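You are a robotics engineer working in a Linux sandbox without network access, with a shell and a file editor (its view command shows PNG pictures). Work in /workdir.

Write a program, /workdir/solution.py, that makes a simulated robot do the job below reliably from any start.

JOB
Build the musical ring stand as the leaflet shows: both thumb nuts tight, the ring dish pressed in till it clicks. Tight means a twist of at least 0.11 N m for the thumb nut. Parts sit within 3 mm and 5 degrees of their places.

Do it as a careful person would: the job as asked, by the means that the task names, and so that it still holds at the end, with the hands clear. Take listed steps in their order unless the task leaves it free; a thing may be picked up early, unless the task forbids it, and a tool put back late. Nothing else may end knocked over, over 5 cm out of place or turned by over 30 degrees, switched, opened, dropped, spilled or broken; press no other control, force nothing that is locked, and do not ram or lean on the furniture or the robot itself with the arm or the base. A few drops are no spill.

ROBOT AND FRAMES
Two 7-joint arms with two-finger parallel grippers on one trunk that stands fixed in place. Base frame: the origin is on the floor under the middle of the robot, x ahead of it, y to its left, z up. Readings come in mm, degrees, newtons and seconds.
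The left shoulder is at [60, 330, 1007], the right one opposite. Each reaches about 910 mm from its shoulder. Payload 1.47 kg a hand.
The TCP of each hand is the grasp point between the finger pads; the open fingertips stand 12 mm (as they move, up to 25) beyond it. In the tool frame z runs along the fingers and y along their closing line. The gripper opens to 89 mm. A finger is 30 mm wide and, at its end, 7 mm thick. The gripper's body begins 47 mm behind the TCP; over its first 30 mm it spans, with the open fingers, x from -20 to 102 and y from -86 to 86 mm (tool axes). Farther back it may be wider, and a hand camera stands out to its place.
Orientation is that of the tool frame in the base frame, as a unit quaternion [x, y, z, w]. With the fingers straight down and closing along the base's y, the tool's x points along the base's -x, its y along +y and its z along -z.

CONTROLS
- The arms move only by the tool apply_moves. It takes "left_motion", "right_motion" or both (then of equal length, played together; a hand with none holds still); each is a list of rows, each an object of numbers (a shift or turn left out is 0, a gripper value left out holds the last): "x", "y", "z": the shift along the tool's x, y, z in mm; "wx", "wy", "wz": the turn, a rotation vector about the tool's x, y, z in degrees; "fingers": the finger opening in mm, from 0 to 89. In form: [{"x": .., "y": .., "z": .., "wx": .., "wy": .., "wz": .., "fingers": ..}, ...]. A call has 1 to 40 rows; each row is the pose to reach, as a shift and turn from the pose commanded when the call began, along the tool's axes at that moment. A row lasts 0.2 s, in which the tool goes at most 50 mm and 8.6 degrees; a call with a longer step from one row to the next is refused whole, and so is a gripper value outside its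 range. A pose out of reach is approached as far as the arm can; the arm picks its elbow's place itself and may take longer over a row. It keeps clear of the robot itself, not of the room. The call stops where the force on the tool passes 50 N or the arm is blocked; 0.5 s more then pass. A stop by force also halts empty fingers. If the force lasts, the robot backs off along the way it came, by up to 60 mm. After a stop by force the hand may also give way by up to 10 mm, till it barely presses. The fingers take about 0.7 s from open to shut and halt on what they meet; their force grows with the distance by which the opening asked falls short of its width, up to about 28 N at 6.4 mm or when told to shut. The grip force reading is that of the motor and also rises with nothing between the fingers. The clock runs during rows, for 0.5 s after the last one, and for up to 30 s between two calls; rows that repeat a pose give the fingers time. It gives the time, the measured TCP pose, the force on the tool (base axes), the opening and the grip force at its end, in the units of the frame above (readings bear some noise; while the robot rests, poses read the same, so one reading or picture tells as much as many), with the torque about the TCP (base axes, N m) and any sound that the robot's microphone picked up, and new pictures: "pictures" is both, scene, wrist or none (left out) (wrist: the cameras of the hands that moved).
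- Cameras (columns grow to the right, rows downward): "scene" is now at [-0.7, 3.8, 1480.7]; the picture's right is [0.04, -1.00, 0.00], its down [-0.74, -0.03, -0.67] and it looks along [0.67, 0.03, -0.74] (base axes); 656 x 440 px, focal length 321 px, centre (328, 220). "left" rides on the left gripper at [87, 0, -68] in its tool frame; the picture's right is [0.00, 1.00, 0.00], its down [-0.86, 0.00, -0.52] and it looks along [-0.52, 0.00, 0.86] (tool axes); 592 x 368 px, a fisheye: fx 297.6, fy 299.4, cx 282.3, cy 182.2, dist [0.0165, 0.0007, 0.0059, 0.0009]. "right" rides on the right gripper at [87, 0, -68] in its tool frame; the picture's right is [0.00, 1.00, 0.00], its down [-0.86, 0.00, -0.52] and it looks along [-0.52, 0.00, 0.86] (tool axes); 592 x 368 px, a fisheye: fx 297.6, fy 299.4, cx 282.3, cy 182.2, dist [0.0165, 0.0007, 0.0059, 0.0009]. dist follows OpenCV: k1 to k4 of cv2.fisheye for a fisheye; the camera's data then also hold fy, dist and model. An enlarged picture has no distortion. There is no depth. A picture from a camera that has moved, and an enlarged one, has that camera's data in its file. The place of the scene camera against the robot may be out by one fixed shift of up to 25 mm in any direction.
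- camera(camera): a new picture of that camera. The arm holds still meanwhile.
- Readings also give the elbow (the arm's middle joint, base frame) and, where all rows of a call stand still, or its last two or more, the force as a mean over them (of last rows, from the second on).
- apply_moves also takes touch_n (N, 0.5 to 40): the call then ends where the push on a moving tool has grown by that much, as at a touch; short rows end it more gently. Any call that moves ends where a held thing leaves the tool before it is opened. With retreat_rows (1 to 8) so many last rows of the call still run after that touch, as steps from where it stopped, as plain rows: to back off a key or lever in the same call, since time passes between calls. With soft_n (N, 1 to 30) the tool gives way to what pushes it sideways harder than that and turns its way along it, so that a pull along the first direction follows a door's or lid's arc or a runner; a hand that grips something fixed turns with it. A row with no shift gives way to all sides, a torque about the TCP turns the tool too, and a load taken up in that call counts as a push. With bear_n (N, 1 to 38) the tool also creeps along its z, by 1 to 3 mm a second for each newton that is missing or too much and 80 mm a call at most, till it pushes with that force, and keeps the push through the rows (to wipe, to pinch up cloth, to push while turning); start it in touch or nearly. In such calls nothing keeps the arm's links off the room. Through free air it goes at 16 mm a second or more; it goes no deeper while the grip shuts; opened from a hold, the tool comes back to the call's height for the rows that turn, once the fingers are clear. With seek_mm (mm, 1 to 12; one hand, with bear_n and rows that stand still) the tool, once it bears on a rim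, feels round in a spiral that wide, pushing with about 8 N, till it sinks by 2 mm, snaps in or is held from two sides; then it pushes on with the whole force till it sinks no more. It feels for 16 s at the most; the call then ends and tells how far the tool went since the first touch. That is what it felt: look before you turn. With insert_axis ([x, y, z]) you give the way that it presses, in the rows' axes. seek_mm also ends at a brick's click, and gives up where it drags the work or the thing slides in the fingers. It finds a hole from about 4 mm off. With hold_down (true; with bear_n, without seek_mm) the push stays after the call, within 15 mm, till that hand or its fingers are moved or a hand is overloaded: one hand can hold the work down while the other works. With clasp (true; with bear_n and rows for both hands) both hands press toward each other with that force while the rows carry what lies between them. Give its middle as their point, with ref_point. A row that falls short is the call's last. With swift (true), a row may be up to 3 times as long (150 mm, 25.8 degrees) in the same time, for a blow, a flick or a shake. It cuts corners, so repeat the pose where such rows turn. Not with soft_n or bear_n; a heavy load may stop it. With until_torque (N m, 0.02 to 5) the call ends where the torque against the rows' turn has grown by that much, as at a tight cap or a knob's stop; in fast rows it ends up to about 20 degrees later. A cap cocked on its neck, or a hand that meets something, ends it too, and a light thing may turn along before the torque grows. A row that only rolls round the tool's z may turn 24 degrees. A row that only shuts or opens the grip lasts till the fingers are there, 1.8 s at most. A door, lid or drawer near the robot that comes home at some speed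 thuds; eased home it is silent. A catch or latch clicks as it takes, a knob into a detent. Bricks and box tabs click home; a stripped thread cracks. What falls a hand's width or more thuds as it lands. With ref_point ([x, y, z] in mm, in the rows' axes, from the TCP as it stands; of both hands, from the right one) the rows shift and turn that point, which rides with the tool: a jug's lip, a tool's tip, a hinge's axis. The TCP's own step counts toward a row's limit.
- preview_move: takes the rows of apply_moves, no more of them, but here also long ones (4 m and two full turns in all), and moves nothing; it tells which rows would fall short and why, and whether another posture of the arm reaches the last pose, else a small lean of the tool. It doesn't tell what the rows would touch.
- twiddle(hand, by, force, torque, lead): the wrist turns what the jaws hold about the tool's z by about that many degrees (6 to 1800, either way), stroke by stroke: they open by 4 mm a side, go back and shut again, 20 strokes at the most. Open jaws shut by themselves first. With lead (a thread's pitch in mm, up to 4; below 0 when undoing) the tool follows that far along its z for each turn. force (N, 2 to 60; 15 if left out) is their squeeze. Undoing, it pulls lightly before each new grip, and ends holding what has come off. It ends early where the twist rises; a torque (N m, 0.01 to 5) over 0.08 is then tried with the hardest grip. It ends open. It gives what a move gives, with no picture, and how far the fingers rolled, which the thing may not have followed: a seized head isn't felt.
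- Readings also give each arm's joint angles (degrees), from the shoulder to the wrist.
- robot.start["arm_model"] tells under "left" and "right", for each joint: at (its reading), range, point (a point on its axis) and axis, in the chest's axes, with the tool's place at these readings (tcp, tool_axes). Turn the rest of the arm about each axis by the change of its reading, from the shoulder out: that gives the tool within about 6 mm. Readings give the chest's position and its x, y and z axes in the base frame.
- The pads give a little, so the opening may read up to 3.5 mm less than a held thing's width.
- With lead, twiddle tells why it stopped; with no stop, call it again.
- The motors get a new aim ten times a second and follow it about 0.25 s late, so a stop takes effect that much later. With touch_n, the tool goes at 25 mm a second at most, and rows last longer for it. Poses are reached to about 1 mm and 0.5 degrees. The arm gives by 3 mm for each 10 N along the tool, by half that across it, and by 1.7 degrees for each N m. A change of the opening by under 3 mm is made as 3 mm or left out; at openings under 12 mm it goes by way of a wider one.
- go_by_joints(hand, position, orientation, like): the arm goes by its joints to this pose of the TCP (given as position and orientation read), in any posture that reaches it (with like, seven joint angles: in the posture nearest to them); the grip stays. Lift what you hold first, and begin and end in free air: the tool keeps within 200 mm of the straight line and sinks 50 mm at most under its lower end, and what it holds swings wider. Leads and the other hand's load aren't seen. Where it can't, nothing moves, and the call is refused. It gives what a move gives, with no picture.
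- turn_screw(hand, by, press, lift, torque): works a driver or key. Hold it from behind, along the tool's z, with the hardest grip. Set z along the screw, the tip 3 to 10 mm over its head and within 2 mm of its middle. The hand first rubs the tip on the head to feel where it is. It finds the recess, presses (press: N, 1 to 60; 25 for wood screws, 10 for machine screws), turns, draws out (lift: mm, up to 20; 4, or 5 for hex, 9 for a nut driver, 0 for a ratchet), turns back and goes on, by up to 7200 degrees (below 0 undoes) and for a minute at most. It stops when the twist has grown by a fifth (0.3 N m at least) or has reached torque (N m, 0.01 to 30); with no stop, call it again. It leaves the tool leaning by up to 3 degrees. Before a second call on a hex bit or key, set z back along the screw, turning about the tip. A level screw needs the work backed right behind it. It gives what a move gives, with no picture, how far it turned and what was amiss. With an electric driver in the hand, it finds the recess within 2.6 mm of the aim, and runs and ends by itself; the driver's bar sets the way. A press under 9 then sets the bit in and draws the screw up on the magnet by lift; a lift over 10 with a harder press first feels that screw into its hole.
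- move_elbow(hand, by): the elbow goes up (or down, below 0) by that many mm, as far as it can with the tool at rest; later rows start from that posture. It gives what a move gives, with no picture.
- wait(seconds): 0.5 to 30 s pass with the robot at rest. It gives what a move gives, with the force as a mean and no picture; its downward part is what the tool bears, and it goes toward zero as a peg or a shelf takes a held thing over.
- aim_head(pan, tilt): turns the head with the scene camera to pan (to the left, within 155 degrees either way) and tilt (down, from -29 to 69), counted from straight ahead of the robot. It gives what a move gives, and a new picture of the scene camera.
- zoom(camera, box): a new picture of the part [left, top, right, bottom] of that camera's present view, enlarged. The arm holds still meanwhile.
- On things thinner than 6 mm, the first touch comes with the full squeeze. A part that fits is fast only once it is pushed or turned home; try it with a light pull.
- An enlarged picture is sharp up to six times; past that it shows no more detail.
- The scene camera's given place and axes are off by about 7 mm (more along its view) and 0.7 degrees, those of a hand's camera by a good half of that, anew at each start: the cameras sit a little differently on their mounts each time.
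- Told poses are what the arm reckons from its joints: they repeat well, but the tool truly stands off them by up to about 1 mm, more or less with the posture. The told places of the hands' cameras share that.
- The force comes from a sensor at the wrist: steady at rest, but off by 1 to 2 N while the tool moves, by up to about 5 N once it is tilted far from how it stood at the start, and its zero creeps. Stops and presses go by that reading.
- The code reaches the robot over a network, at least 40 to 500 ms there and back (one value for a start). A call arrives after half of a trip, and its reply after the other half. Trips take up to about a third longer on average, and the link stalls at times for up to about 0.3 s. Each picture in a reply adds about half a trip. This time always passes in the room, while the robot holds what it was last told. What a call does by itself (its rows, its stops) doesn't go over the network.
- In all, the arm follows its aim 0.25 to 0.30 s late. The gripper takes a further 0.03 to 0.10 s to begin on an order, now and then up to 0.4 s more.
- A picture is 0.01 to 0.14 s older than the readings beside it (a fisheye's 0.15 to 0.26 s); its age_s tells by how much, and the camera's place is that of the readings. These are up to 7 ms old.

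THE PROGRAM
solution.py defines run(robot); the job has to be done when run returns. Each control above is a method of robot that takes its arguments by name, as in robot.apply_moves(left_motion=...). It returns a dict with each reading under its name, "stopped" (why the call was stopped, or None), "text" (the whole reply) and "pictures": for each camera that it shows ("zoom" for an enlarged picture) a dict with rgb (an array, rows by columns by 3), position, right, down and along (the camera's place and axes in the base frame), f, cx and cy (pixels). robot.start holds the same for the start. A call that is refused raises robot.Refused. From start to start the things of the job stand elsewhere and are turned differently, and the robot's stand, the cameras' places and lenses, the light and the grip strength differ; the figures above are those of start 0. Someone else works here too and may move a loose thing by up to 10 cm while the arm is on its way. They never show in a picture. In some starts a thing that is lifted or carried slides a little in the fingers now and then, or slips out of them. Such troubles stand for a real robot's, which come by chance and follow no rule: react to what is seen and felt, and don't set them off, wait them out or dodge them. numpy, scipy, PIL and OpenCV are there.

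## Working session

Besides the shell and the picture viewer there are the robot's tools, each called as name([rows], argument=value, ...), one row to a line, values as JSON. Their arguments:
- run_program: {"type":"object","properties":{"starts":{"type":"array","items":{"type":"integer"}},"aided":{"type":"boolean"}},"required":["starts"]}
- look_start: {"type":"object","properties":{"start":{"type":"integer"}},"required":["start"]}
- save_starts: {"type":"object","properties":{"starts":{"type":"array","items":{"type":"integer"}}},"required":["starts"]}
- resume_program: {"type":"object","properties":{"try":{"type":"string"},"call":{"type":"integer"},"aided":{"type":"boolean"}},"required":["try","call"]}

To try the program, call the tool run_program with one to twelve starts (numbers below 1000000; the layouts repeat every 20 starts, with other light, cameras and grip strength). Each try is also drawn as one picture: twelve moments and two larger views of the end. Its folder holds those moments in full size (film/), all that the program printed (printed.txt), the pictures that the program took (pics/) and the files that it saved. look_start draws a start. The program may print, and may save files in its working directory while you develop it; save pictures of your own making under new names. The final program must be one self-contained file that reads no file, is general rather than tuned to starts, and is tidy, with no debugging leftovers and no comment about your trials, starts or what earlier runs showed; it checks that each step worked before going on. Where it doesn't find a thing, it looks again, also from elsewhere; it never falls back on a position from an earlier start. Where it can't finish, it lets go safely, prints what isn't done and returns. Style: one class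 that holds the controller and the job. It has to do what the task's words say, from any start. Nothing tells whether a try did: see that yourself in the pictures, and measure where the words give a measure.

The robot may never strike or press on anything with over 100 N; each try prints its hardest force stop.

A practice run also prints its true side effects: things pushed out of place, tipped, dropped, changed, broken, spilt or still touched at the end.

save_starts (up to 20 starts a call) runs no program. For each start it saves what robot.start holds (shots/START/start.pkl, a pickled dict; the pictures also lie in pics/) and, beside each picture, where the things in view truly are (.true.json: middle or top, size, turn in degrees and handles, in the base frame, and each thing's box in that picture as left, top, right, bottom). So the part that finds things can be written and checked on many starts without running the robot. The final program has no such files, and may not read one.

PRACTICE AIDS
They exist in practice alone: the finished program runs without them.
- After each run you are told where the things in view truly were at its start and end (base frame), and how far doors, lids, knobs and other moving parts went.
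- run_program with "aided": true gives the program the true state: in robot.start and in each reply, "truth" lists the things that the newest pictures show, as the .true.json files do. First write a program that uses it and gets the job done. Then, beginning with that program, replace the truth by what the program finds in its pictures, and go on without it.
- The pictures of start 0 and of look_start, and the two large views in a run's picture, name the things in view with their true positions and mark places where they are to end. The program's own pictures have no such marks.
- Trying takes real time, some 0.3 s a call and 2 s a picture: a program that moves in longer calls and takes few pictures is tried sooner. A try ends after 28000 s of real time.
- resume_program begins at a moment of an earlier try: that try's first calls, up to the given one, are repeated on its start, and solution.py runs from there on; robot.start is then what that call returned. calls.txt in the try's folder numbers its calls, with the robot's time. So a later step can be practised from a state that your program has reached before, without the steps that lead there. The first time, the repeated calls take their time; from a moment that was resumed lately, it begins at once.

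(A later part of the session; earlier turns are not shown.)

```bash
cd /workdir; sed -n 1401,1780p solution.py
```

```text
    def track_down(self, name, views, offset):
        """Looks closely for a missing part where it was last, and then where the table shows something like it."""
        middle = model(name)["middle"]
        if name in self.last_seen and self.hunt(name, apply(self.last_seen[name], middle) + offset):
            return
        self.hunt(name, apply(self.search(name, views, block((330, -600), (930, 540), 5, 95), True)[1], middle))

    def viewpoints(self, hand, spot):
        """Up to three poses of the tool from which its camera sees a spot from different sides."""
        poses = np.array([camera_on(spot, 300, downward(yaw, tilt)) for yaw in ROUND for tilt in (0, 15, 30, 45, 60)])
        costs = solve(self.arms[hand], poses)[1]
        costs[headroom(widened(self.height_map(), 20), poses, hand_shape(89)["points"]) < 15] = np.inf
        sights = poses[:, :3, :3] @ MOUNT[:3, 2]
        chosen, merits = [], -norm(sights[:, :2], axis=1)
        while len(chosen) < 3 and np.isfinite(costs).any():
            chosen.append((costs - 4 * merits).argmin())
            costs[chosen] = np.inf
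            merits = norm(sights[:, None] - sights[chosen], axis=2).min(axis=1)
        return poses[chosen]

    def hunt(self, name, spot):
        """Looks for a part from several sides of a spot, however it has fallen. Tells whether it was found."""
        hand, spot, views = "left" if spot[1] > 0 else "right", np.r_[spot[:2], TABLE + 25], []
        self.park(other_hand(hand))
        for pose in self.viewpoints(hand, spot):
            self.travel(hand, pose, fingers=89)
            views.append(self.picture(hand, ring(130, spot[2], *spot[:2]), 0))
        return len(views) > 1 and self.identify(name, views, spot)

    def likely_poses(self, name, spot):
        """Where near a spot a part may be: where it was last, or in a slot or a seat that its like has not taken."""
        kind, middle = kind_of(name), np.r_[model(name)["middle"], 1]
        poses = [self.loose[rack] @ slot for rack in RACKS if rack in self.loose
                 for other, slot in RACKS[rack].items() if kind_of(other) == kind]
        poses += list(self.loose["plinth"] @ self.open_seats(name)) if "plinth" in self.loose and kind in SEATS else []
        poses += [self.last_seen[name]] if name in self.last_seen else []
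        taken = [pose @ middle for other, pose in self.parts().items() if kind_of(other) == kind]
        poses = [pose for pose in poses if norm(pose[:3, 3] - spot) < 150
                 and all(norm(pose @ middle - place) > 10 for place in taken)]
        return distinct(model(name), np.array(poses), 3) if poses else ()

    def identify(self, name, views, spot):
        """Searches close views of a spot for a part, and notes where it is. Tells whether it was found."""
        hints = self.likely_poses(name, spot)
        sureness, pose = self.search(name, views, block(spot[:2] - 150, spot[:2] + 150, 5, 125), True, hints)
        if sureness > SURE:
            self.lost.discard(name)
            seat = self.seat_at(name, pose)
            if seat is None:
                self.loose[name] = righted(self.looks_of(name), pose)
            else:
                self.seated[name] = seat
        return sureness > SURE

    def open_table(self, points):
        """Which of the points lie over the table and clear of the surroundings."""
        return (points[:, :2] > self.table_corner + 4).all(axis=1) & (self.surroundings[cells(points)] <= TABLE)

    def seat_at(self, name, pose):
        """The open seat that a part at a pose has fallen into, if any."""
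        if kind_of(name) not in SEATS or "plinth" not in self.loose:
            return None
        twins = inv(self.loose["plinth"]) @ pose @ model(name)["twins"]
        for seat, depth in itertools.product(self.open_seats(name), (0, 2, 4) if kind_of(name) == "nut" else (0,)):
            nearest = twins[(twins[:, :3, :3] * seat[:3, :3]).sum(axis=(1, 2)).argmax()]
            shift, swing = gap_between(raised(seat, -depth), nearest)
            if shift < 2.5 and swing < 4.2:
                return raised(seat, -depth)
        return None

    def find_table_corner(self, views):
        """Finds the table's front and right edges."""
        views = [self.screened(view) for view in views]
        front = table_edge(views, 0, range(560, 330, -2), (-280, 400))
        right = table_edge(views, 1, range(-260, -640, -2), (500, 900))
        self.table_corner = np.array([front or 330, right or -600])

    def map_surroundings(self, views):
        """Notes what stands behind and beside the parts (the leaflet, other work) as walls to keep off."""
        marks, long_marks = np.zeros((2, *MAP_SIZE), np.uint8)
        for view in views:
            paper = ndimage.binary_erosion(view["colours"][WHITE] > 0.5, iterations=2)
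            signs = paper | (outlines(view).sum(axis=0) > 0.8)
            labels, _ = ndimage.label(signs & unexplained(self.screened(view), 10), np.ones((3, 3)))
            boxes = ndimage.find_objects(labels)
            spans = np.array([0] + [max(side.stop - side.start for side in sides) for sides in boxes])
            for layer, least in ((marks, 15), (long_marks, 190)):
                rows, columns = np.nonzero(spans[labels] > least)
                layer[cells(on_level(view, np.c_[columns, rows], TABLE))] = 1
        x, y = MAP_CORNER[:, None, None] + CELL * np.indices(MAP_SIZE)
        behind = np.maximum.accumulate(long_marks * (x > 750) * (y > self.table_corner[1] + 25), axis=0) | (x > 960)
        if self.missing():
            behind = cv2.morphologyEx(behind, cv2.MORPH_OPEN, np.ones((1, 65)))
        beside = np.maximum.accumulate(marks * (y > 500) * (x > self.table_corner[0] + 25), axis=1) | (y > 660)
        leaning = np.minimum(behind * 20 + 5 * CELL * np.cumsum(behind, axis=0), 280)
        self.surroundings = widened(np.float32(TABLE + np.maximum(leaning, beside * 150)), 6)
        self.mapped = True
        if not self.missing():
            nearest = np.min([apply(pose, model(name)["middle"])[:2] for name, pose in self.loose.items()], axis=0)
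            self.table_corner = np.where(self.table_corner == (330, -600), nearest - 20, self.table_corner)

    def refine(self, name, view):
        """Fits a part that stands about where it was last seen. Tells whether it is in view."""
        kind, pose, view = self.looks_of(name), self.loose[name], self.screened(view, name)
        upright, lean = abs(pose[2, 2]) > 0.9, 0 if is_resting(kind, pose) else 1.5
        swivel = 0 if kind_of(name) == "nut" and upright else 3
        if upright and lean:
            pose, share = locate(kind, pose, [view], (3, 3, 0.5, lean, lean / 3, swivel), pose)
        else:
            axes = frame(apply(pose, kind["middle"]))
            pose, share = locate(kind, pose, [view], (3, 3, 0.5, lean, lean, swivel), axes)
        best = (share + 0.4 * max(0, colour_agreement(kind, pose, view)), pose)
        if best[0] < 0.8 and name == "plinth":
            self.last_seen[name] = self.loose[name]
            elsewhere = self.search(name, [view], block(pose[:2, 3] - 130, pose[:2, 3] + 130, 20, 20), False)
            best = max(best, elsewhere, key=lambda entry: entry[0])
        if best[0] > 0.7:
            self.loose[name] = best[1]
        return best[0] > 0.7

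    def look(self, hand, name, margin=18):
        """Takes a close picture of a part and measures it anew."""
        view = self.picture(hand, apply(self.loose[name], self.looks_of(name)["corners"]), margin, 160)
        if not self.refine(name, view):
            self.lose(name, "is not where it was")
        return view

    def stereo(self, hand, name):
        """The tool's pose, and pictures of the plinth and a part from both hands, brought into agreement.

        They are matched on the plinth or, while the cover in the hand hides that, on the cover. The plinth then lies
        where the far camera's line of sight meets the level at which the near one saw it last.
        """
        stand = self.looks_of("plinth")
        points = np.vstack([apply(self.loose["plinth"], stand["corners"]),
                            apply(self.parts()[name], model(name)["corners"])])
        far, near = (self.picture(side, points, 8) for side in (other_hand(hand), hand))
        if not self.refine("plinth", far):
            self.lose("plinth", "is not where it was")
        is_hidden = bool(self.held) and name == "cover"
        if is_hidden:
            self.gauge_held(near["tool"], [self.screened(near, name)])
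            from_near = near["tool"] @ self.held["pose"]
            axes = frame(from_near[:3, 3])
            from_far, share = locate(model(name), from_near, [self.screened(far, name)], LEVEL_SLACK, axes)
        else:
            from_far = self.loose["plinth"]
            from_near, share = locate(stand, from_far, [self.screened(near, "plinth")], LEVEL_SLACK, from_far)
        if share < 0.5:
            return near["tool"], [self.screened(far, name)]
        mend = from_near @ inv(from_far)
        plinth, far["camera"] = mend @ self.loose["plinth"], mend @ far["camera"]
        if not is_hidden:
            self.levels[hand] = plinth[2, 3]
        sight = apply(plinth, 30 * Z) - far["camera"][:3, 3]
        self.loose["plinth"] = frame(sight * (self.levels[hand] - plinth[2, 3]) / sight[2]) @ plinth
        return near["tool"], [self.screened(view, name) for view in (near, far)]

    def gauge_held(self, tool, views):
        """Measures how the held part sits in the fingers. Tells whether the views show it."""
        kind, pose = model(self.held["name"]), tool @ self.held["pose"]
        across, axes = 0.7 if views[0]["hand"] == self.held["hand"] else 1.9, pose @ self.held["grasp"]["contact"]
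        found, share = locate(kind, pose, views, (3, across, 3, 1, 4, 1.9), axes)
        if share < 0.6:
            wider = locate(kind, pose, views, (5, across, 5, 1, 10, 4 if self.held["name"] == "cover" else 1.9), axes)
            found, share = wider if wider[1] > share + 0.1 else (found, share)
        if share > 0.4:
            self.held["pose"] = inv(tool) @ found
        return share > 0.4

    # Planning

    def height_map(self, *apart, foreign=True):
        """How high things stand over each cell of the table, leaving out some parts and the one in the hand."""
        heights = self.surroundings.copy() if foreign else np.full(MAP_SIZE, TABLE, np.float32)
        solids = [apply(pose, corners) for name, pose in self.parts().items() for corners in model(name)["solids"]
                  if name not in apart and not (self.held and self.held["name"] == name)]
        layer = np.zeros_like(heights)
        for corners in sorted(solids, key=lambda corners: corners[:, 2].max()):
            cv2.fillConvexPoly(layer, cv2.convexHull(np.int32(np.c_[cells(corners)][:, ::-1])), corners[:, 2].max())
        return np.maximum(heights, layer)

    def rate(self, name, poses, grasps, rise=0.0):
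        """The cost of each grasp of a part at each of the poses, for each hand; infinite where it can't be done."""
        heights = self.height_map(name)
        fine, coarse = widened(heights, 3), widened(heights, 7)
        tools = poses[:, None] @ np.array([grasp["pose"] for grasp in grasps])
        room = np.full(tools.shape[:2], -1.0)
        for k, grasp in enumerate(grasps):
            opening = opening_for(grasp)
            shape, closed = hand_shape(opening), backed(tools[:, k], fingertip(opening) - fingertip(grasp["width"]))
            free = closed[:, 2, 2] < -0.1
            free[free] = headroom(fine, closed[free], shape["fine"]) > 1
            rooms = [headroom(coarse, backed(tools[free, k], back), shape["coarse"]) for back in (0, 30)]
            room[free, k] = np.minimum(*rooms) - 4
        costs = np.full((*room.shape, len(HANDS)), np.inf)
        for k, hand in enumerate(HANDS):
            arm, chosen = self.arms[hand], tools[room > 0]
            joints, strain = solve(arm, chosen)
            strain = np.maximum(strain, solve(arm, raised(chosen, rise) if rise else hovering(chosen), joints)[1])
            strain[arm_headroom(heights, arm, joints) < 0] = np.inf
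            across = np.maximum(0, -HANDS[hand] * chosen[:, 1, 3]) / 300
            like_other_view = np.maximum(0, -HANDS[hand] * chosen[:, 1, 0] - 0.5) * 2 * (rise > 0)
            costs[room > 0, k] = strain + across + like_other_view + 2 / (room[room > 0] + 3)
        return costs + np.array([grasp["cost"] for grasp in grasps])[:, None] / 2

    def bounded(self, heights):
        """A height map in which all is taken that lies near the table's edges or out of easy reach."""
        x, y = MAP_CORNER[:, None, None] + CELL * np.indices(MAP_SIZE)
        inside = (x > self.table_corner[0] + 20) & (y > self.table_corner[1] + 20) & (x < 800) & (y < 500)
        return np.where(inside, heights, np.float32(TABLE + 300))

    def free_places(self, name, reserved=None):
        """Poses in which a part can be put down, spread over the free parts of the table."""
        kind, heights = model(name), self.bounded(self.height_map(name))
        if reserved is not None:
            cv2.fillConvexPoly(heights, cv2.convexHull(np.int32(np.c_[cells(reserved)][:, ::-1])), TABLE + 40)
        x, y = MAP_CORNER[:, None, None] + CELL * np.indices(MAP_SIZE)
        merit = np.minimum(elbow_room(heights), 80)
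        merit = np.where((merit > 22) & (x < 720) & (y < 450), merit - np.hypot(x - 520, y) / 10, -np.inf)
        poses = []
        for _ in range(12):
            best = np.unravel_index(merit.argmax(), MAP_SIZE)
            if np.isfinite(merit[best]):
                poses += [flat(x[best], y[best], 0, yaw) @ rest for rest, _ in kind["rests"][:2] for yaw in ROUND]
                merit[np.hypot(x - x[best], y - y[best]) < 60] = -np.inf
        poses = np.array(poses).reshape(-1, 4, 4)
        return poses[headroom(widened(heights, 10), poses, surface(kind)) > -0.5]

    def route(self, name, *wishes):
        """Like cheapest_way, given its further arguments; where the usual grasps won't do, it adds makeshift ones."""
        grasps, self.loose[name] = self.grasps[kind_of(name)], over_table(model(name), self.loose[name])
        plan = self.cheapest_way(name, grasps, *wishes)
        if plan is None and "pane" in name:
            self.loose[name] = self.loose[name] @ model(name)["twins"][2]
            plan = self.cheapest_way(name, grasps, *wishes)
        if plan is None:
            others, points = makeshift_grasps(kind_of(name)), surface(model(name))
            costs = self.rate(name, self.loose[name][None], others)[0].min(axis=1)
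            usable = [others[k] for k in np.argsort(costs) if np.isfinite(costs[k]) and encloses(others[k], points)]
            plan = self.cheapest_way(name, grasps + usable[:60], *wishes) if usable else None
        return plan

    def cheapest_way(self, name, grasps, goals, penalties, rise, final, reserved):
        """The first stage of the cheapest way to one of the goals: hand, grasp, pose, and what to do there."""
        start = self.rate(name, self.loose[name][None], grasps)[0]
        poses, costs = goals, self.rate(name, goals, grasps, rise) + np.reshape(penalties, (-1, 1, 1))
        if final:
            costs[:, [not grasp["final"] for grasp in grasps]] = np.inf
        if not np.isfinite(start).any():
            return None
        if (start + costs).min() > 3.5 and name != "plinth" and "pane" not in name:
            places = self.free_places(name, reserved)
            places = places[(np.abs(places - self.loose[name]) > (0.1, 0.1, 0.1, 6)).any(axis=(1, 2))]
            rates, between = self.rate(name, places, grasps), np.full((len(places), 1, 1), np.inf)
            for _ in range(3):
                onward = np.concatenate([costs, rates + between]).min(axis=0)
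                between = 2.5 + (rates + onward).min(axis=(1, 2), keepdims=True, initial=np.inf)
            poses, costs = np.concatenate([goals, places]), np.concatenate([costs, rates + between])
        best = np.unravel_index((start + costs).argmin(), costs.shape)
        if not np.isfinite((start + costs)[best]):
            return self.way_by_both_hands(name, grasps, start, costs[:len(goals)].min(axis=0))
        return list(HANDS)[best[2]], grasps[best[1]], poses[best[0]], None if best[0] < len(goals) else self.set_down

    def way_by_both_hands(self, name, grasps, start, finish):
        """Like cheapest_way, for one hand that picks a part up and passes it to the other; the costs are given."""
        pads, axes = pad_places(grasps), np.array([grasp["pose"][:3, 2] for grasp in grasps])
        gaps = norm(pads[:, None, :, None] - pads[None, :, None, :], axis=-1).min(axis=(2, 3))
        aligned = np.abs(axes @ axes.T)
        fitting = np.where((gaps > 35) & (aligned < 0.6), aligned + 100 / (gaps + 1), np.inf)
        costs = start[:, None] + finish[None, :, ::-1] + fitting[..., None]
        order = np.argsort(costs, axis=None)[:min(600, np.isfinite(costs).sum())]
        for first, second, side in zip(*np.unravel_index(order, costs.shape)):
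            hand, giving, taking = list(HANDS)[side], grasps[first], grasps[second]
            if hands_pass(giving, taking):
                pose = self.meeting_place(name, {hand: giving, other_hand(hand): taking})
                if pose is not None:
                    return hand, giving, pose, functools.partial(self.hand_over, taking)
        return None

    def meeting_place(self, name, grasps):
        """A pose of a part, low over a free piece of table, at which each hand comes to its grasp from its own side."""
        kind, heights = model(name), self.height_map(name)
        left, right = (grasps[hand]["pose"][:3, 2] for hand in HANDS)
        level = frame(rotation=Rotation.align_vectors([-Z, Y], [left + right, right - left])[0].as_matrix())
        spots = np.mgrid[450:731:70, -150:151:75, TABLE + 80:TABLE + 181:50].reshape(3, -1).T
        poses = np.array([frame(spot, turn(Y, pitch) @ turn(X, bank)) @ level @ frame(-kind["middle"])
                          for spot in spots for pitch in (-20, 0, 20) for bank in (-20, 0, 20)])
        poses = poses[headroom(widened(heights, 25), poses, surface(kind)) > 20]
        middles = poses[:, :3, :3] @ kind["middle"] + poses[:, :3, 3]
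        costs = (middles[:, 2] - TABLE) / 100 - np.minimum(elbow_room(self.bounded(heights))[cells(middles)], 80) / 50
        for side, hand in enumerate(HANDS):
            tools = poses @ grasps[hand]["pose"]
            costs += self.rate(name, poses, [grasps[hand]])[:, 0, side] + solve(self.arms[hand], backed(tools, 150))[1]
        return poses[costs.argmin()] if np.isfinite(costs).any() else None

    # Handling

    def close_on(self, hand, grasp, pose):
        """Feels its way to a grasp of a part at a pose, and grips. Gives how the part sits in the fingers, or None."""
        tool = raised(pose @ grasp["pose"], -grasp["dive"])
        self.follow(hand, [backed(tool, 45), backed(tool, 32)], hold=1)
        self.follow(hand, [backed(tool, 4)], step=5, touch_n=5)
        if gap_between(self.aim[hand], tool)[0] < 6:
            self.follow(hand, [tool], step=2, hold=1, touch_n=4)
        if gap_between(self.aim[hand], tool)[0] < 2.5:
            self.grip(hand, 0)
            if 0.5 * grasp["width"] < self.state[hand + "_opening"] + 1 < grasp["width"] + 4:
                return {"hand": hand, "grasp": grasp, "width": grasp["width"], "pose": inv(tool) @ pose}
        grasp["cost"] += 1
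        return None

    def take(self, name, hand, grasp):
        """Picks a part up. Tells False if a close look shows it so far off that the plan no longer holds."""
        planned = self.loose[name]
        self.hover(hand, name, planned @ grasp["pose"], opening_for(grasp))
        shift, swing = gap_between(planned, self.loose[name])
        if shift > 8 or swing > 8:
            return False
        hold = self.close_on(hand, grasp, self.loose[name])
        if hold is None:
            self.let_go(hand, grasp["width"])
            self.lose(name, "did not come between the fingers")
        self.held = {**hold, "name": name, "origin": self.loose.pop(name)}
        self.follow(hand, [raised(self.aim[hand], 22)], step=7)
        return True

    def look_at_held(self, hand):
        """Measures the held part with one hand's camera. Tells whether it shows."""
        name, holder = self.held["name"], self.held["hand"]
        self.check_hold(holder)
        view = self.picture(hand, apply(self.parts()[name], model(name)["corners"]), 12, 80)
        return self.gauge_held(view["tool"] if hand == holder else self.aim[holder], [self.screened(view, name)])

    def hand_over(self, grasp, pose):
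        """Passes the held part to the other hand, at a pose in the air."""
        name, giver, given = (self.held[key] for key in ("name", "hand", "grasp"))
        taker = other_hand(giver)
        self.travel(giver, pose @ inv(self.held["pose"]))
        self.look_at_held(giver)
        self.follow(giver, [pose @ inv(self.held["pose"])], hold=2)
        self.travel(taker, backed(pose @ grasp["pose"], 150), fingers=opening_for(grasp))
        for distance in (90, 50):
            self.follow(taker, [backed(self.parts()[name] @ grasp["pose"], distance)], step=20, hold=3)
            shows = self.look_at_held(taker)
        hold = self.close_on(taker, grasp, self.parts()[name]) if shows else None
        leaver, opening = (giver, opening_for(given)) if hold else (taker, opening_for(grasp))
        self.held.update(hold or {})
        self.grip(leaver, opening)
        self.follow(leaver, [backed(self.aim[leaver], 110)], step=15)
        self.park(leaver)
        if hold is None:
            raise RuntimeError(f"the {taker} hand could not take the {name} over")

    def let_go(self, hand, width):
        """Opens the fingers a little wider than the part, and draws them away."""
        self.held = None
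        self.grip(hand, width + GAPE)
        clear = raised(backed(self.aim[hand], 30), 6)
        self.follow(hand, [clear], step=10)
        self.follow(hand, [raised(backed(clear, 15), 50)], hold=2)

    def lower(self, hand, goal, force=4.0):
        """Lowers the tool till it touches, at most a little past the goal. Gives how far above the goal it ends."""
        if self.aim[hand][2, 3] < goal[2, 3] + 4 or self.follow(hand, [raised(goal, 3)], step=4, touch_n=force):
            self.follow(hand, [raised(goal, -2.5)], step=1.2, hold=1, touch_n=force)
        return self.tool(hand)[2, 3] - goal[2, 3]

    def set_down(self, pose, outcome=None):
        """Puts the held part down in a pose, from which it may settle into another."""
        hand, name, width = (self.held[key] for key in ("hand", "name", "width"))
        self.travel(hand, raised(pose @ inv(self.held["pose"]), 18))
        self.look_at_held(hand)
        goal = pose @ inv(self.held["pose"])
        self.follow(hand, [raised(goal, 14)], step=10, hold=1)
        self.lower(hand, goal, 3)
        self.loose[name] = pose if outcome is None else outcome
        self.let_go(hand, width)
        self.look(hand, name)
```

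```bash
cd /workdir; sed -n 1781,2140p solution.py
```

```text
    def rate_held(self, poses, rise=0.0):
        """The cost of taking the held part, as it is grasped, to each of the poses."""
        costs = self.rate(self.held["name"], poses, [self.held["grasp"]], rise)
        return costs[:, 0, list(HANDS).index(self.held["hand"])]

    def put_back(self):
        """Puts a held part where it came from or, if the hand can't do that, on a free place."""
        if self.held:
            places = np.concatenate([self.held["origin"][None], self.free_places(self.held["name"])])
            costs = self.rate_held(places)
            self.set_down(places[0 if np.isfinite(costs[0]) else costs.argmin()])

    def bring(self, name, goals, penalties=0.0, rise=0.0, final=True, reserved=None):
        """Gets a part into a hand that can take it to one of the goals, and gives that goal.

        The hand must be able to rise so far from there and, if final, hold the part as it is built in. The part is not
        put down on the way within the reserved outline.
        """
        wishes = (goals, penalties, rise, final, reserved)
        for _ in range(9):
            if self.held and self.held["name"] == name and self.held["grasp"]["final"] >= final:
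                costs = self.rate_held(goals, rise) + penalties
                if np.isfinite(costs).any():
                    return goals[costs.argmin()]
            self.put_back()
            if name not in self.loose:
                raise RuntimeError(f"the {name} is not to be seen")
            plan = self.route(name, *wishes)
            if plan is not None:
                hand, grasp, pose, next_step = plan
                if self.take(name, hand, grasp) and next_step:
                    next_step(pose)
            elif not (reserved is None and self.make_room(name, wishes) or name != "plinth" and self.drag(name)):
                break
        raise RuntimeError(f"found no way to handle the {name}")

    def put_aside(self, name, reserved):
        """Moves a part to a free place outside the reserved outline."""
        places = self.free_places(name, reserved)
        self.set_down(self.bring(name, places, 2.5 * (places[:, 2, 2] < 0.9), final=False, reserved=reserved))

    def topple(self, name):
        """Lays a nut that stands on its head on its side, by letting it go on its rim, tilted past its balance."""
        places, rim = self.free_places(name), frame((10.4, 0, 27))
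        lying = places[np.abs(places[:, 2, 2]) < 0.5]
        tilted = raised(lying @ rim @ frame(rotation=turn(Y, 37)) @ inv(rim), -2.4)
        pose = self.bring(name, tilted, final=False)
        self.set_down(pose, lying[norm(tilted - pose, axis=(1, 2)).argmin()])

    def make_room(self, name, wishes):
        """Deals with a neighbour that hems a part in: its like is used first, a small part is put aside."""
        middles = {other: apply(pose, model(other)["middle"]) for other, pose in self.loose.items()}
        reserved = ring(130, TABLE, *middles[name][:2])
        for distance, other in sorted((norm(middle - middles[name]), other) for other, middle in middles.items()):
            alike = kind_of(other) == kind_of(name) and other not in SMALL
            if not (0 < distance < 125 and (alike or other in SMALL)):
                continue
            pose = self.loose.pop(other)
            is_in_the_way = self.route(name, *wishes) is not None
            self.loose[other] = pose
            if not is_in_the_way:
                continue
            if alike and self.route(other, *wishes):
                self.loose[name], self.loose[other] = self.loose[other], self.loose[name]
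                return True
            if not alike and self.route(other, self.free_places(other, reserved), 0, 0, False, reserved):
                self.put_aside(other, reserved)
                return True
        return False

    def drag_merits(self, name, shifts):
        """What each shift of a part gains in room and in grasps; minus infinity where the part can't slide to."""
        heights, pose = self.height_map(name), self.loose[name]
        points = apply(pose, surface(model(name)))
        climbs, corner = -headroom(-widened(-heights, 3), shifts, points), points[:, :2].min(axis=0)
        on_table = (corner + shifts[:, :2, 3] > np.minimum(self.table_corner + 20, corner - 1)).all(axis=1)
        slides = on_table & (climbs < max(climbs[0], 0) + 3)
        steep = sorted(self.grasps[kind_of(name)], key=lambda grasp: (pose @ grasp["pose"])[2, 2])[:16]
        ends = np.concatenate([shifts[slides], frame() + 0.8 * (shifts[slides] - frame())]) @ pose
        graspable = np.isfinite(self.rate(name, ends, steep)).any(axis=(1, 2)).reshape(2, -1).all(axis=0)
        room = elbow_room(self.bounded(heights))[cells(points + shifts[:, None, :3, 3])].min(axis=1)
        merits = np.minimum(room, 60) - np.abs(norm(shifts[:, :3, 3], axis=1) - 30) / 8
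        merits[slides] += 45 * graspable
        return np.where(slides, merits, -np.inf)

    def way_to_drag(self, name):
        """The hand, its pose with shut fingertips on a part, and the best shift that it can give the part."""
        heights, points = self.height_map(name), apply(self.loose[name], surface(model(name)))
        ways, lengths = range(0, 360, 15), range(0, 181, 10)
        shifts = np.array([frame(turn(Z, way) @ X * length) for way in ways for length in lengths])
        merits, shape = self.drag_merits(name, shifts), hand_shape(0)
        fine, coarse, options = widened(heights, 2), widened(heights, 7), []
        for aside, yaw, tilt in itertools.product(grid(15 * ("pane" in name), 15), ROUND, (0, 20, 40)):
            spot = points.mean(axis=0) + aside
            under = points[norm((points - spot)[:, :2], axis=1) < 10]
            if len(under):
                tool = tips_on(np.r_[spot[:2], under[:, 2].max()], downward(yaw, tilt))
                free = (np.isfinite(merits) & (headroom(fine, shifts @ tool, shape["fine"][::2]) > 0.5)
                        & (headroom(coarse, shifts @ tool, shape["coarse"][::2]) > 8))
                free = np.logical_and.accumulate(free.reshape(len(ways), -1), axis=1) & (np.array(lengths) > 0)
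                scores = np.where(free.ravel(), merits, -np.inf)
                options.append((scores.max() - norm(aside) / 3 - tilt / 4, tool, shifts[scores.argmax()]))
        best = (-np.inf,)
        for (score, tool, shift), hand in itertools.product(options, HANDS):
            if score > best[0]:
                joints, strain = solve(self.arms[hand], np.array([tool, shift @ tool, hovering(tool)]))
                if arm_headroom(heights, self.arms[hand], joints).min() > 0:
                    best = max(best, (score - 10 * strain.max(), hand, tool, shift), key=lambda option: option[0])
        return best[1:]

    def drag(self, name):
        """Slides a part that can't be grasped into the open, under the fingertips. Tells whether there was a way."""
        planned, way = self.loose[name], self.way_to_drag(name)
        if not way:
            return False
        hand, tool, shift = way
        self.hover(hand, name, tool, 40)
        tool = frame(apply(self.loose[name], model(name)["middle"]) - apply(planned, model(name)["middle"])) @ tool
        self.follow(hand, [raised(tool, 30)], hold=2, fingers=0)
        if self.lower(hand, tool) < 8:
            self.follow(hand, [self.aim[hand]], hold=3, bear_n=7)
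            self.follow(hand, [shift @ self.aim[hand]], step=4, hold=2, bear_n=7)
        self.aim[hand] = self.tool(hand)
        self.follow(hand, [raised(self.aim[hand], 50)], step=15)
        self.last_seen[name] = shift @ self.loose.pop(name)
        self.lost.add(name)
        if not self.hunt(name, apply(self.last_seen[name], model(name)["middle"])):
            raise RuntimeError(f"the {name} is not to be seen")
        return True

    # The job

    def reach_to(self, poses):
        """How far poses lie from the farther shoulder."""
        return np.max([norm(poses[..., :2, 3] - arm["point"][0][:2], axis=-1) for arm in self.arms.values()], axis=0)

    def place_plinth(self):
        """Brings the plinth to where both arms have room to work on it, after clearing small parts from there."""
        self.put_back()
        now = self.loose["plinth"]
        small = [name for name in SMALL if name in self.loose]
        goals = np.array([now] + [flat(x, y, TABLE, heading(now) + yaw) for yaw in range(-90, 90, 15)
                                  for x in range(400, 700, 12) for y in range(-150, 151, 12)])
        base = np.mgrid[-75:76:6, -60:61:6, :1].reshape(3, -1).T
        footprints = goals[:, None, :2, 3] + base[:, :2] @ goals[:, :2, :2].transpose(0, 2, 1)
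        margins = (footprints - self.table_corner).min(axis=(1, 2))
        fixed = self.height_map("plinth", *small)
        free = (margins > 12) & (headroom(widened(fixed, 14), goals, base) > -1)
        free[0] = is_resting(model("plinth"), now)
        goals, margins, reach = goals[free], margins[free], self.reach_to(goals[free])
        blocking = {name: headroom(widened(self.height_map(*(set(self.loose) - {name})), 36), goals, base) < -1
                    for name in small}
        stays = (goals == now).all(axis=(1, 2))
        costs = (0.3 * np.maximum(reach, 585) + np.maximum(reach, 620) - 0.3 * np.minimum(margins, 100) - 20 * stays
                 + 0.03 * norm(goals[:, :2, 3] - now[:2, 3], axis=1) - 8 * goals[:, :3, 0] @ now[:3, 0]
                 + sum(blocked * ~stays * (5 if "nut" in name else 25) for name, blocked in blocking.items())
                 + sum(7 * (headroom(widened(fixed, gap), goals, base) < -1) for gap in (25, 40, 60)))
        best = costs.argmin()
        if stays[best]:
            return
        reserved = apply(goals[best], box(-100, 100, -85, 85, 0, 0))
        for name in small:
            if blocking[name][best]:
                self.put_aside(name, reserved)
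        self.set_down(self.bring("plinth", goals[best][None], rise=60))

    def open_seats(self, name):
        """The places in the plinth's frame where a part may still go, in each of its turns."""
        seats, yaws, _ = SEATS[kind_of(name)]
        taken = [pose[:2, 3] for other, pose in self.seated.items() if kind_of(other) == kind_of(name)]
        return np.array([seat @ flat(0, 0, 0, yaw) for seat in seats for yaw in yaws
                         if all(norm(seat[:2, 3] - spot) > 10 for spot in taken)])

    def tool_at(self, seat):
        """The pose of the tool that puts the held part on a seat."""
        return self.loose["plinth"] @ seat @ inv(self.held["pose"])

    def line_up(self, seat, height):
        """Brings the held part to a height straight over its seat, going by both hands' cameras."""
        hand = self.held["hand"]
        for _ in range(4):
            if not self.gauge_held(*self.stereo(hand, self.held["name"])):
                raise RuntimeError(f"the {self.held['name']} does not sit in the fingers as it should")
            goal = raised(self.tool_at(seat), height)
            shift, swing = gap_between(self.aim[hand], goal)
            level = raised(goal, max(0, self.aim[hand][2, 3] - goal[2, 3]))
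            self.follow(hand, [level, level, goal], step=25, hold=2)
            if shift < 2 and swing < 1.5:
                return
        raise RuntimeError(f"the {self.held['name']} does not come to rest over its place")

    def build_in(self, name):
        """Puts a part in its place, makes it fast if it is a nut or the dish, and checks how it sits."""
        if name in self.seated:
            for hand in HANDS:
                self.park(hand)
        else:
            self.seated[name], self.worker = self.put_in(name), self.held["hand"]
            self.let_go(self.worker, self.held["width"])
        if name not in self.fast and kind_of(name) in ("nut", "dish"):
            (self.press_home if name == "dish" else self.screw_down)(self.worker, name)
            self.fast.add(name)
            self.let_go(self.worker, 21)
        self.inspect(self.worker, name)

    def put_in(self, name):
        """Takes a part to a seat and lowers it into that, a little to the side after each landing on a rim."""
        if kind_of(name) == "nut" and name in self.loose and self.loose[name][2, 2] < -0.7:
            self.topple(name)
        entry, plinth = SEATS[kind_of(name)][2], self.loose["plinth"]
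        seat = inv(plinth) @ self.bring(name, plinth @ self.open_seats(name), rise=entry + 25)
        hand = self.held["hand"]
        self.watch(other_hand(hand), name, plinth @ seat)
        self.travel(hand, raised(self.tool_at(seat), self.looks_of("plinth")["corners"][:, 2].max() + 12 - seat[2, 3]))
        for offset in FEELING:
            beside = frame(np.r_[offset, 0] @ plinth[:3, :3]) @ seat
            self.line_up(beside, entry + 4)
            goal = self.tool_at(beside)
            if self.lower(hand, goal, 8) < (6 if name == "dish" else min(3, 0.6 * entry)):
                return seat
            self.follow(hand, [raised(self.aim[hand], goal[2, 3] + entry + 4 - self.aim[hand][2, 3])], step=10, hold=2)
        raise RuntimeError(f"the {name} does not go in")

    def over(self, hand, name, height, opening):
        """The pose of an upright tool, turned as it is now, with its fingertips at a height of a part's axis."""
        position = apply(self.parts()[name], (height + fingertip(opening)) * Z)
        return frame(position, downward(heading(self.aim[hand]) + 180))

    def press_home(self, hand, name):
        """Presses on the dish at both sides of its cone, a little harder each time, till it clicks."""
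        self.park(hand)
        self.travel(hand, self.over(hand, name, 135, 27), fingers=27)
        self.inspect(hand, name)
        self.follow(hand, [self.over(hand, name, 128, 27)], hold=2)
        idle = self.state[hand + "_ft_force"][2]
        if self.lower(hand, self.over(hand, name, 79, 27), 5) > 5:
            raise RuntimeError("the fingers do not get down to the dish")
        for _ in range(14):
            self.follow(hand, [raised(self.aim[hand], -2)], hold=1)
            if any(sound in str(self.state["heard"]) for sound in ("snap", "click")):
                return self.follow(hand, [self.over(hand, name, 100, 27)], step=6)
            if self.state[hand + "_ft_force"][2] - idle > 34:
                break
        raise RuntimeError("the dish does not click")

    def regrip_nut(self, hand, name):
        """Opens the fingers, winds the wrist back, measures the nut and takes it again. Gives the idle twist."""
        arm = self.arms[hand]
        self.grip(hand, 21 + GAPE)
        self.roll(hand, -135 - self.state[hand + "_joint angles"][6] * (arm["axis"][6] @ arm["tool"][:3, 2]))
        view = self.look(hand, "plinth", 8)
        pose, share = fit(model(name), self.parts()[name], [self.screened(view, name)], (0, 0, 2, 0, 0, 0), 2)
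        if share < 0.3:
            self.lose(name, "is not on its stud")
        self.seated[name] = inv(self.loose["plinth"]) @ pose
        self.follow(hand, [self.over(hand, name, 19, 21)], step=10, hold=3)
        idle = self.state[hand + "_ft_torque"][2]
        self.grip(hand, 0)
        return idle

    def screw_down(self, hand, name):
        """Runs a nut down its stud and tightens it, pressing all the while so that the plinth can't turn along."""
        self.travel(hand, self.over(hand, name, 40, 21), fingers=21 + GAPE)
        for _ in range(24):
            self.regrip_nut(hand, name)
            self.follow(hand, [raised(self.aim[hand], -1.7)])
            if not self.roll(hand, 270, 15, until_torque=0.09) and self.seated[name][2, 3] < PLINTH_TOP + EAR + 1.6:
                if self.tighten(hand, self.regrip_nut(hand, name)):
                    return
        raise RuntimeError(f"the {name} does not get tight")

    def tighten(self, hand, idle):
        """Turns the gripped nut by small steps till it is tight, and a little on. Tells whether it took the twist."""
        self.follow(hand, [raised(self.aim[hand], -2.3)], hold=1)
        peak = 0.0
        for _ in range(30):
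            self.roll(hand, 2)
            now = self.state[hand + "_ft_torque"][2] - idle
            peak = max(peak, now)
            if now >= TWIST or now < peak - 0.03 > 0.1:
                self.roll(hand, 6, 1)
                return True
        return False

    def inspect(self, hand, name):
        """Checks that a part shows in its place, and not clearly better somewhere near it."""
        views = self.stereo(hand, name)[1]
        seat = self.parts()[name]
        in_place = fit(model(name), seat, views, np.full(6, 0.5), 1.2)[1]
        pose, share = fit(model(name), seat, views, (2, 2, 3, 2, 2, 2), 3)
        shift, swing = gap_between(*(place @ frame(model(name)["middle"]) for place in (seat, pose)))
        is_off = shift > (5.5 if name == "dish" else 2.8) or swing > 4.5
        if max(share, in_place) < 0.4 or share > in_place + 0.13 and is_off:
            self.lose(name, "does not sit in its place")

    def get_ready(self):
        """Turns the hands so that their fingers show against the table, and calibrates the cameras."""
        for hand in ("right", "left"):
            self.swing_to(hand, camera_over(600, 220 * HANDS[hand], 420, 50))
        for hand, side in HANDS.items():
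            for x, y in ((600, 220), (650, 300), (560, 150), (650, 150)):
                self.follow(hand, [camera_over(x, y * side, 420, 50)], hold=2)
                if self.calibrate(hand):
                    break
            else:
                raise RuntimeError(f"the {hand} camera does not show its fingers")

    def lift_hands(self):
        """Raises both hands clear of the work, with nothing in them but a part that was picked up."""
        for hand in HANDS:
            if not self.holds(hand) and self.state[hand + "_opening"] < 89 - GAPE:
                self.grip(hand, self.state[hand + "_opening"] + GAPE)
            self.follow(hand, [raised(self.aim[hand], max(0, TABLE + 200 - self.aim[hand][2, 3]))], step=20)

    def persist(self, step, *arguments):
        """Does a step. After a mishap it looks over the table anew, each time from elsewhere, and tries again."""
        for attempt in range(ATTEMPTS):
            try:
                if attempt:
                    self.lift_hands()
                if attempt % 2 == 0:
                    self.put_back()
                if not self.held and (attempt or not self.loose):
                    self.survey(turn(Z, 140 * attempt) @ X * 40 * min(attempt, 1))
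                return step(*arguments)
            except self.mishaps as mishap:
                print(f"Trouble: {mishap}.")
        raise RuntimeError("too many mishaps")

    def stand_clear(self):
        """Puts down what is still held and takes both hands away."""
        for step in (self.lift_hands, self.put_back, *(functools.partial(self.park, hand) for hand in HANDS)):
            try:
                step()
            except self.mishaps as mishap:
                print(f"Trouble: {mishap}.")

    def build(self):
        """Does the whole job in the leaflet's order, and says how it ended."""
        remaining = list(ORDER)
        try:
            self.get_ready()
            self.persist(self.place_plinth)
            while remaining:
                self.persist(self.build_in, remaining[0])
                remaining.pop(0)
            print("The ring stand is built: both nuts are tight and the dish has clicked in.")
        except self.mishaps as mishap:
            print(f"Giving up: {mishap}. Not done: {', '.join(remaining)}.")
        self.stand_clear()


def run(robot):
    RingStandBuilder(robot).build()
```

run_program(starts=[160,163,165,167,168,170], aided=false)

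```text
start 160: the program ran to its end; ended at 1372 s after 656 calls; force stops 0; side effects: none; picture: runs/043_start160/film.png
truly, at the start (base frame, mm): wooden plinth middle [706.0, 92.0, 757.0], turned 171.0 degrees; music movement middle [592.0, -237.0, 749.0], turned -149.0 degrees; pillar middle [720.0, -35.0, 803.0], turned -80.0 degrees; pillar middle [728.0, -81.0, 803.0], turned -80.0 degrees; pillar middle [736.0, -126.0, 803.0], turned -80.0 degrees; pillar middle [743.0, -171.0, 803.0], turned -80.0 degrees; long pane middle [552.0, 390.0, 774.0], turned -84.0 degrees; long pane middle [596.0, 395.0, 774.0], turned -84.0 degrees; short pane middle [583.0, 306.0, 774.0], turned 6.0 degrees; short pane middle [588.0, 266.0, 774.0], turned 6.0 degrees; wooden cover middle [742.0, 300.0, 751.0], turned -80.0 degrees; thumb nut middle [568.0, 158.0, 750.0], turned 3.0 degrees; thumb nut middle [612.0, -40.0, 750.0], turned -69.0 degrees; ring dish middle [716.0, -313.0, 773.0], turned -139.0 degrees; pillar holder middle [739.0, -144.0, 757.0], turned -80.0 degrees; pane holder middle [579.0, 348.0, 749.0], turned -84.0 degrees
truly, at the end (base frame, mm): wooden plinth middle [541.0, 8.0, 757.0], turned -175.0 degrees; music movement middle [541.0, 8.0, 770.0], turned -174.0 degrees; pillar middle [603.0, -30.0, 789.0], turned -85.0 degrees; pillar middle [488.0, -40.0, 789.0], turned -85.0 degrees; pillar middle [480.0, 45.0, 789.0], turned -84.0 degrees; pillar middle [595.0, 56.0, 789.0], turned 96.0 degrees; long pane middle [546.0, -36.0, 788.0], turned 5.0 degrees; long pane middle [538.0, 50.0, 788.0], turned 5.0 degrees; short pane middle [484.0, 2.0, 788.0], turned 96.0 degrees; short pane middle [600.0, 12.0, 788.0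], turned 96.0 degrees; wooden cover middle [542.0, 8.0, 827.0], turned 5.0 degrees; thumb nut middle [504.0, 4.0, 778.0], turned 143.0 degrees; thumb nut middle [578.0, 11.0, 778.0], turned 86.0 degrees; ring dish middle [541.0, 8.0, 829.0], turned -112.0 degrees; pane holder middle [579.0, 348.0, 749.0], turned -84.0 degrees; pillar holder middle [739.0, -144.0, 757.0], turned -80.0 degrees
Trouble: the nut 1 did not come between the fingers.
Trouble: the long pane 1 slipped out of the fingers.
The ring stand is built: both nuts are tight and the dish has clicked in.

start 163: the program ran to its end; ended at 1147 s after 618 calls; force stops 0; side effects: none; picture: runs/043_start163/film.png
truly, at the start (base frame, mm): wooden plinth middle [781.0, 6.0, 757.0], turned 178.0 degrees; music movement middle [590.0, -62.0, 749.0], turned 177.0 degrees; pillar middle [709.0, -140.0, 803.0], turned -89.0 degrees; pillar middle [709.0, -186.0, 803.0], turned -89.0 degrees; pillar middle [710.0, -232.0, 803.0], turned -89.0 degrees; pillar middle [710.0, -278.0, 803.0], turned -89.0 degrees; long pane middle [561.0, 255.0, 774.0], turned -99.0 degrees; long pane middle [605.0, 248.0, 774.0], turned -99.0 degrees; short pane middle [569.0, 166.0, 774.0], turned -9.0 degrees; short pane middle [562.0, 127.0, 774.0], turned -9.0 degrees; wooden cover middle [758.0, 217.0, 751.0], turned -158.0 degrees; thumb nut middle [600.0, -327.0, 750.0], turned -106.0 degrees; thumb nut middle [465.0, -147.0, 750.0], turned -121.0 degrees; ring dish middle [494.0, -230.0, 773.0], turned 166.0 degrees; pane holder middle [575.0, 207.0, 749.0], turned -99.0 degrees
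truly, at the end (base frame, mm): wooden plinth middle [540.0, -30.0, 757.0], turned 179.0 degrees; music movement middle [541.0, -30.0, 770.0], turned 179.0 degrees; pillar middle [598.0, -75.0, 789.0], turned 90.0 degrees; pillar middle [481.0, -72.0, 789.0], turned 89.0 degrees; pillar middle [599.0, 12.0, 789.0], turned -1.0 degrees; pillar middle [483.0, 14.0, 789.0], turned -1.0 degrees; long pane middle [540.0, -74.0, 788.0], turned -1.0 degrees; long pane middle [541.0, 13.0, 788.0], turned 179.0 degrees; short pane middle [482.0, -29.0, 788.0], turned 89.0 degrees; short pane middle [598.0, -32.0, 788.0], turned 89.0 degrees; wooden cover middle [541.0, -31.0, 827.0], turned 179.0 degrees; thumb nut middle [503.0, -30.0, 778.0], turned 95.0 degrees; thumb nut middle [577.0, -31.0, 778.0], turned -170.0 degrees; ring dish middle [541.0, -30.0, 829.0], turned -82.0 degrees; pane holder middle [575.0, 207.0, 749.0], turned -99.0 degrees; pillar holder middle [710.0, -250.0, 757.0], turned -89.0 degrees
Trouble: the nut 1 is not where it was.
The ring stand is built: both nuts are tight and the dish has clicked in.

start 165: the program ran to its end; ended at 1054 s after 593 calls; force stops 0; side effects: none; picture: runs/043_start165/film.png
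truly, at the start (base frame, mm): wooden plinth middle [691.0, -14.0, 757.0], turned -93.0 degrees; music movement middle [582.0, -155.0, 749.0], turned 37.0 degrees; pillar middle [722.0, -149.0, 803.0], turned -84.0 degrees; pillar middle [727.0, -195.0, 803.0], turned -84.0 degrees; pillar middle [733.0, -240.0, 803.0], turned -84.0 degrees; pillar middle [738.0, -286.0, 803.0], turned -84.0 degrees; long pane middle [570.0, 266.0, 774.0], turned -87.0 degrees; long pane middle [614.0, 269.0, 774.0], turned -87.0 degrees; short pane middle [597.0, 181.0, 774.0], turned 3.0 degrees; short pane middle [600.0, 141.0, 774.0], turned 3.0 degrees; wooden cover middle [805.0, 217.0, 751.0], turned 80.0 degrees; thumb nut middle [498.0, -31.0, 750.0], turned 153.0 degrees; thumb nut middle [642.0, -330.0, 750.0], turned 60.0 degrees; ring dish middle [834.0, -167.0, 773.0], turned -116.0 degrees; pillar holder middle [735.0, -258.0, 757.0], turned -84.0 degrees; pane holder middle [595.0, 223.0, 749.0], turned -87.0 degrees
truly, at the end (base frame, mm): wooden plinth middle [579.0, 9.0, 757.0], turned -93.0 degrees; music movement middle [580.0, 9.0, 770.0], turned -93.0 degrees; pillar middle [533.0, -47.0, 789.0], turned 177.0 degrees; pillar middle [619.0, -51.0, 789.0], turned 177.0 degrees; pillar middle [625.0, 65.0, 789.0], turned -3.0 degrees; pillar middle [539.0, 69.0, 789.0], turned 178.0 degrees; long pane middle [537.0, 11.0, 788.0], turned 87.0 degrees; long pane middle [623.0, 6.0, 788.0], turned -93.0 degrees; short pane middle [577.0, -50.0, 788.0], turned -3.0 degrees; short pane middle [583.0, 67.0, 788.0], turned -3.0 degrees; wooden cover middle [580.0, 9.0, 827.0], turned 87.0 degrees; thumb nut middle [581.0, 46.0, 778.0], turned -154.0 degrees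; thumb nut middle [577.0, -28.0, 778.0], turned 86.0 degrees; ring dish middle [580.0, 9.0, 829.0], turned -68.0 degrees; pane holder middle [594.0, 223.0, 749.0], turned -87.0 degrees; pillar holder middle [735.0, -258.0, 757.0], turned -84.0 degrees
The ring stand is built: both nuts are tight and the dish has clicked in.

start 167: the program ran to its end; ended at 1289 s after 666 calls; force stops 0; side effects: none; picture: runs/043_start167/film.png
truly, at the start (base frame, mm): wooden plinth middle [591.0, -170.0, 757.0], turned -29.0 degrees; music movement middle [837.0, -183.0, 749.0], turned -75.0 degrees; pillar middle [744.0, -129.0, 803.0], turned -86.0 degrees; pillar middle [747.0, -175.0, 803.0], turned -86.0 degrees; pillar middle [750.0, -221.0, 803.0], turned -86.0 degrees; pillar middle [752.0, -267.0, 803.0], turned -86.0 degrees; long pane middle [564.0, 208.0, 774.0], turned -93.0 degrees; long pane middle [608.0, 206.0, 774.0], turned -93.0 degrees; short pane middle [582.0, 120.0, 774.0], turned -3.0 degrees; short pane middle [580.0, 80.0, 774.0], turned -3.0 degrees; wooden cover middle [766.0, 77.0, 751.0], turned 32.0 degrees; thumb nut middle [586.0, -19.0, 750.0], turned -34.0 degrees; thumb nut middle [595.0, -360.0, 750.0], turned 180.0 degrees; ring dish middle [749.0, -403.0, 773.0], turned -14.0 degrees; pane holder middle [584.0, 162.0, 749.0], turned -93.0 degrees; pillar holder middle [751.0, -239.0, 757.0], turned -86.0 degrees
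truly, at the end (base frame, mm): wooden plinth middle [553.0, -41.0, 757.0], turned 0.0 degrees; music movement middle [554.0, -41.0, 770.0], turned 0.0 degrees; pillar middle [612.0, -84.0, 789.0], turned -90.0 degrees; pillar middle [495.0, 1.0, 789.0], turned -90.0 degrees; pillar middle [496.0, -85.0, 789.0], turned -89.0 degrees; pillar middle [611.0, 2.0, 789.0], turned -180.0 degrees; long pane middle [554.0, -85.0, 788.0], turned 0.0 degrees; long pane middle [554.0, 1.0, 788.0], turned -180.0 degrees; short pane middle [496.0, -42.0, 788.0], turned 90.0 degrees; short pane middle [612.0, -42.0, 788.0], turned 90.0 degrees; wooden cover middle [554.0, -42.0, 827.0], turned 0.0 degrees; thumb nut middle [590.0, -41.0, 778.0], turned 114.0 degrees; thumb nut middle [516.0, -42.0, 778.0], turned -34.0 degrees; ring dish middle [554.0, -41.0, 829.0], turned -98.0 degrees; pane holder middle [584.0, 162.0, 749.0], turned -93.0 degrees; slotted step middle [530.0, 605.0, 749.0], turned -89.0 degrees
Trouble: found no way to handle the movement.
Trouble: the nut 2 did not come between the fingers.
The ring stand is built: both nuts are tight and the dish has clicked in.

start 168: the program ran to its end; ended at 1132 s after 586 calls; force stops 0; side effects: none; picture: runs/043_start168/film.png
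truly, at the start (base frame, mm): wooden plinth middle [673.0, 117.0, 757.0], turned 178.0 degrees; music movement middle [563.0, -85.0, 749.0], turned -71.0 degrees; pillar middle [745.0, -53.0, 803.0], turned -110.0 degrees; pillar middle [729.0, -96.0, 803.0], turned -110.0 degrees; pillar middle [714.0, -139.0, 803.0], turned -110.0 degrees; pillar middle [698.0, -183.0, 803.0], turned -110.0 degrees; long pane middle [496.0, 354.0, 774.0], turned -69.0 degrees; long pane middle [537.0, 369.0, 774.0], turned -69.0 degrees; short pane middle [547.0, 280.0, 774.0], turned 21.0 degrees; short pane middle [561.0, 242.0, 774.0], turned 21.0 degrees; wooden cover middle [756.0, 310.0, 751.0], turned 179.0 degrees; thumb nut middle [599.0, 21.0, 750.0], turned 18.0 degrees; thumb nut middle [470.0, 4.0, 750.0], turned 173.0 degrees; ring dish middle [821.0, 70.0, 760.0], turned -168.0 degrees; pane holder middle [532.0, 319.0, 749.0], turned -69.0 degrees; pillar holder middle [708.0, -156.0, 757.0], turned -110.0 degrees
truly, at the end (base frame, mm): wooden plinth middle [527.0, 74.0, 757.0], turned 175.0 degrees; music movement middle [528.0, 74.0, 770.0], turned 175.0 degrees; pillar middle [581.0, 26.0, 790.0], turned 175.0 degrees; pillar middle [466.0, 36.0, 790.0], turned 176.0 degrees; pillar middle [589.0, 112.0, 790.0], turned 176.0 degrees; pillar middle [473.0, 121.0, 790.0], turned 175.0 degrees; long pane middle [524.0, 31.0, 788.0], turned 175.0 degrees; long pane middle [531.0, 116.0, 788.0], turned 175.0 degrees; short pane middle [470.0, 78.0, 788.0], turned 85.0 degrees; short pane middle [586.0, 69.0, 788.0], turned 85.0 degrees; wooden cover middle [528.0, 73.0, 827.0], turned 175.0 degrees; thumb nut middle [490.0, 77.0, 778.0], turned 55.0 degrees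; thumb nut middle [564.0, 71.0, 778.0], turned -43.0 degrees; ring dish middle [528.0, 74.0, 829.0], turned -98.0 degrees; pane holder middle [532.0, 319.0, 749.0], turned -69.0 degrees; pillar holder middle [708.0, -156.0, 757.0], turned -110.0 degrees
The ring stand is built: both nuts are tight and the dish has clicked in.

start 170: the program ran to its end; ended at 1117 s after 602 calls; force stops 0; side effects: none; picture: runs/043_start170/film.png
truly, at the start (base frame, mm): wooden plinth middle [694.0, 12.0, 757.0], turned -74.0 degrees; music movement middle [595.0, -255.0, 749.0], turned 94.0 degrees; pillar middle [748.0, -168.0, 803.0], turned -92.0 degrees; pillar middle [747.0, -214.0, 803.0], turned -92.0 degrees; pillar middle [746.0, -260.0, 803.0], turned -92.0 degrees; pillar middle [744.0, -306.0, 803.0], turned -92.0 degrees; long pane middle [575.0, 292.0, 774.0], turned -113.0 degrees; long pane middle [615.0, 274.0, 774.0], turned -113.0 degrees; short pane middle [561.0, 203.0, 774.0], turned -23.0 degrees; short pane middle [545.0, 166.0, 774.0], turned -23.0 degrees; wooden cover middle [822.0, 258.0, 751.0], turned 21.0 degrees; thumb nut middle [547.0, 44.0, 750.0], turned -153.0 degrees; thumb nut middle [677.0, -124.0, 750.0], turned -72.0 degrees; ring dish middle [854.0, -313.0, 773.0], turned -152.0 degrees; pane holder middle [577.0, 242.0, 749.0], turned -113.0 degrees
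truly, at the end (base frame, mm): wooden plinth middle [567.0, -15.0, 757.0], turned -90.0 degrees; music movement middle [568.0, -15.0, 770.0], turned -90.0 degrees; pillar middle [611.0, -73.0, 789.0], turned 179.0 degrees; pillar middle [525.0, -73.0, 789.0], turned -180.0 degrees; pillar middle [611.0, 43.0, 789.0], turned 0.0 degrees; pillar middle [525.0, 43.0, 789.0], turned -90.0 degrees; long pane middle [525.0, -15.0, 788.0], turned -90.0 degrees; long pane middle [611.0, -15.0, 788.0], turned -90.0 degrees; short pane middle [568.0, -73.0, 788.0], turned -1.0 degrees; short pane middle [569.0, 43.0, 788.0], turned 0.0 degrees; wooden cover middle [568.0, -16.0, 827.0], turned 90.0 degrees; thumb nut middle [568.0, 22.0, 778.0], turned 141.0 degrees; thumb nut middle [567.0, -52.0, 778.0], turned 88.0 degrees; ring dish middle [568.0, -15.0, 829.0], turned 174.0 degrees; pane holder middle [577.0, 242.0, 749.0], turned -113.0 degrees; slotted step middle [530.0, 605.0, 749.0], turned -89.0 degrees
The ring stand is built: both nuts are tight and the dish has clicked in.
```

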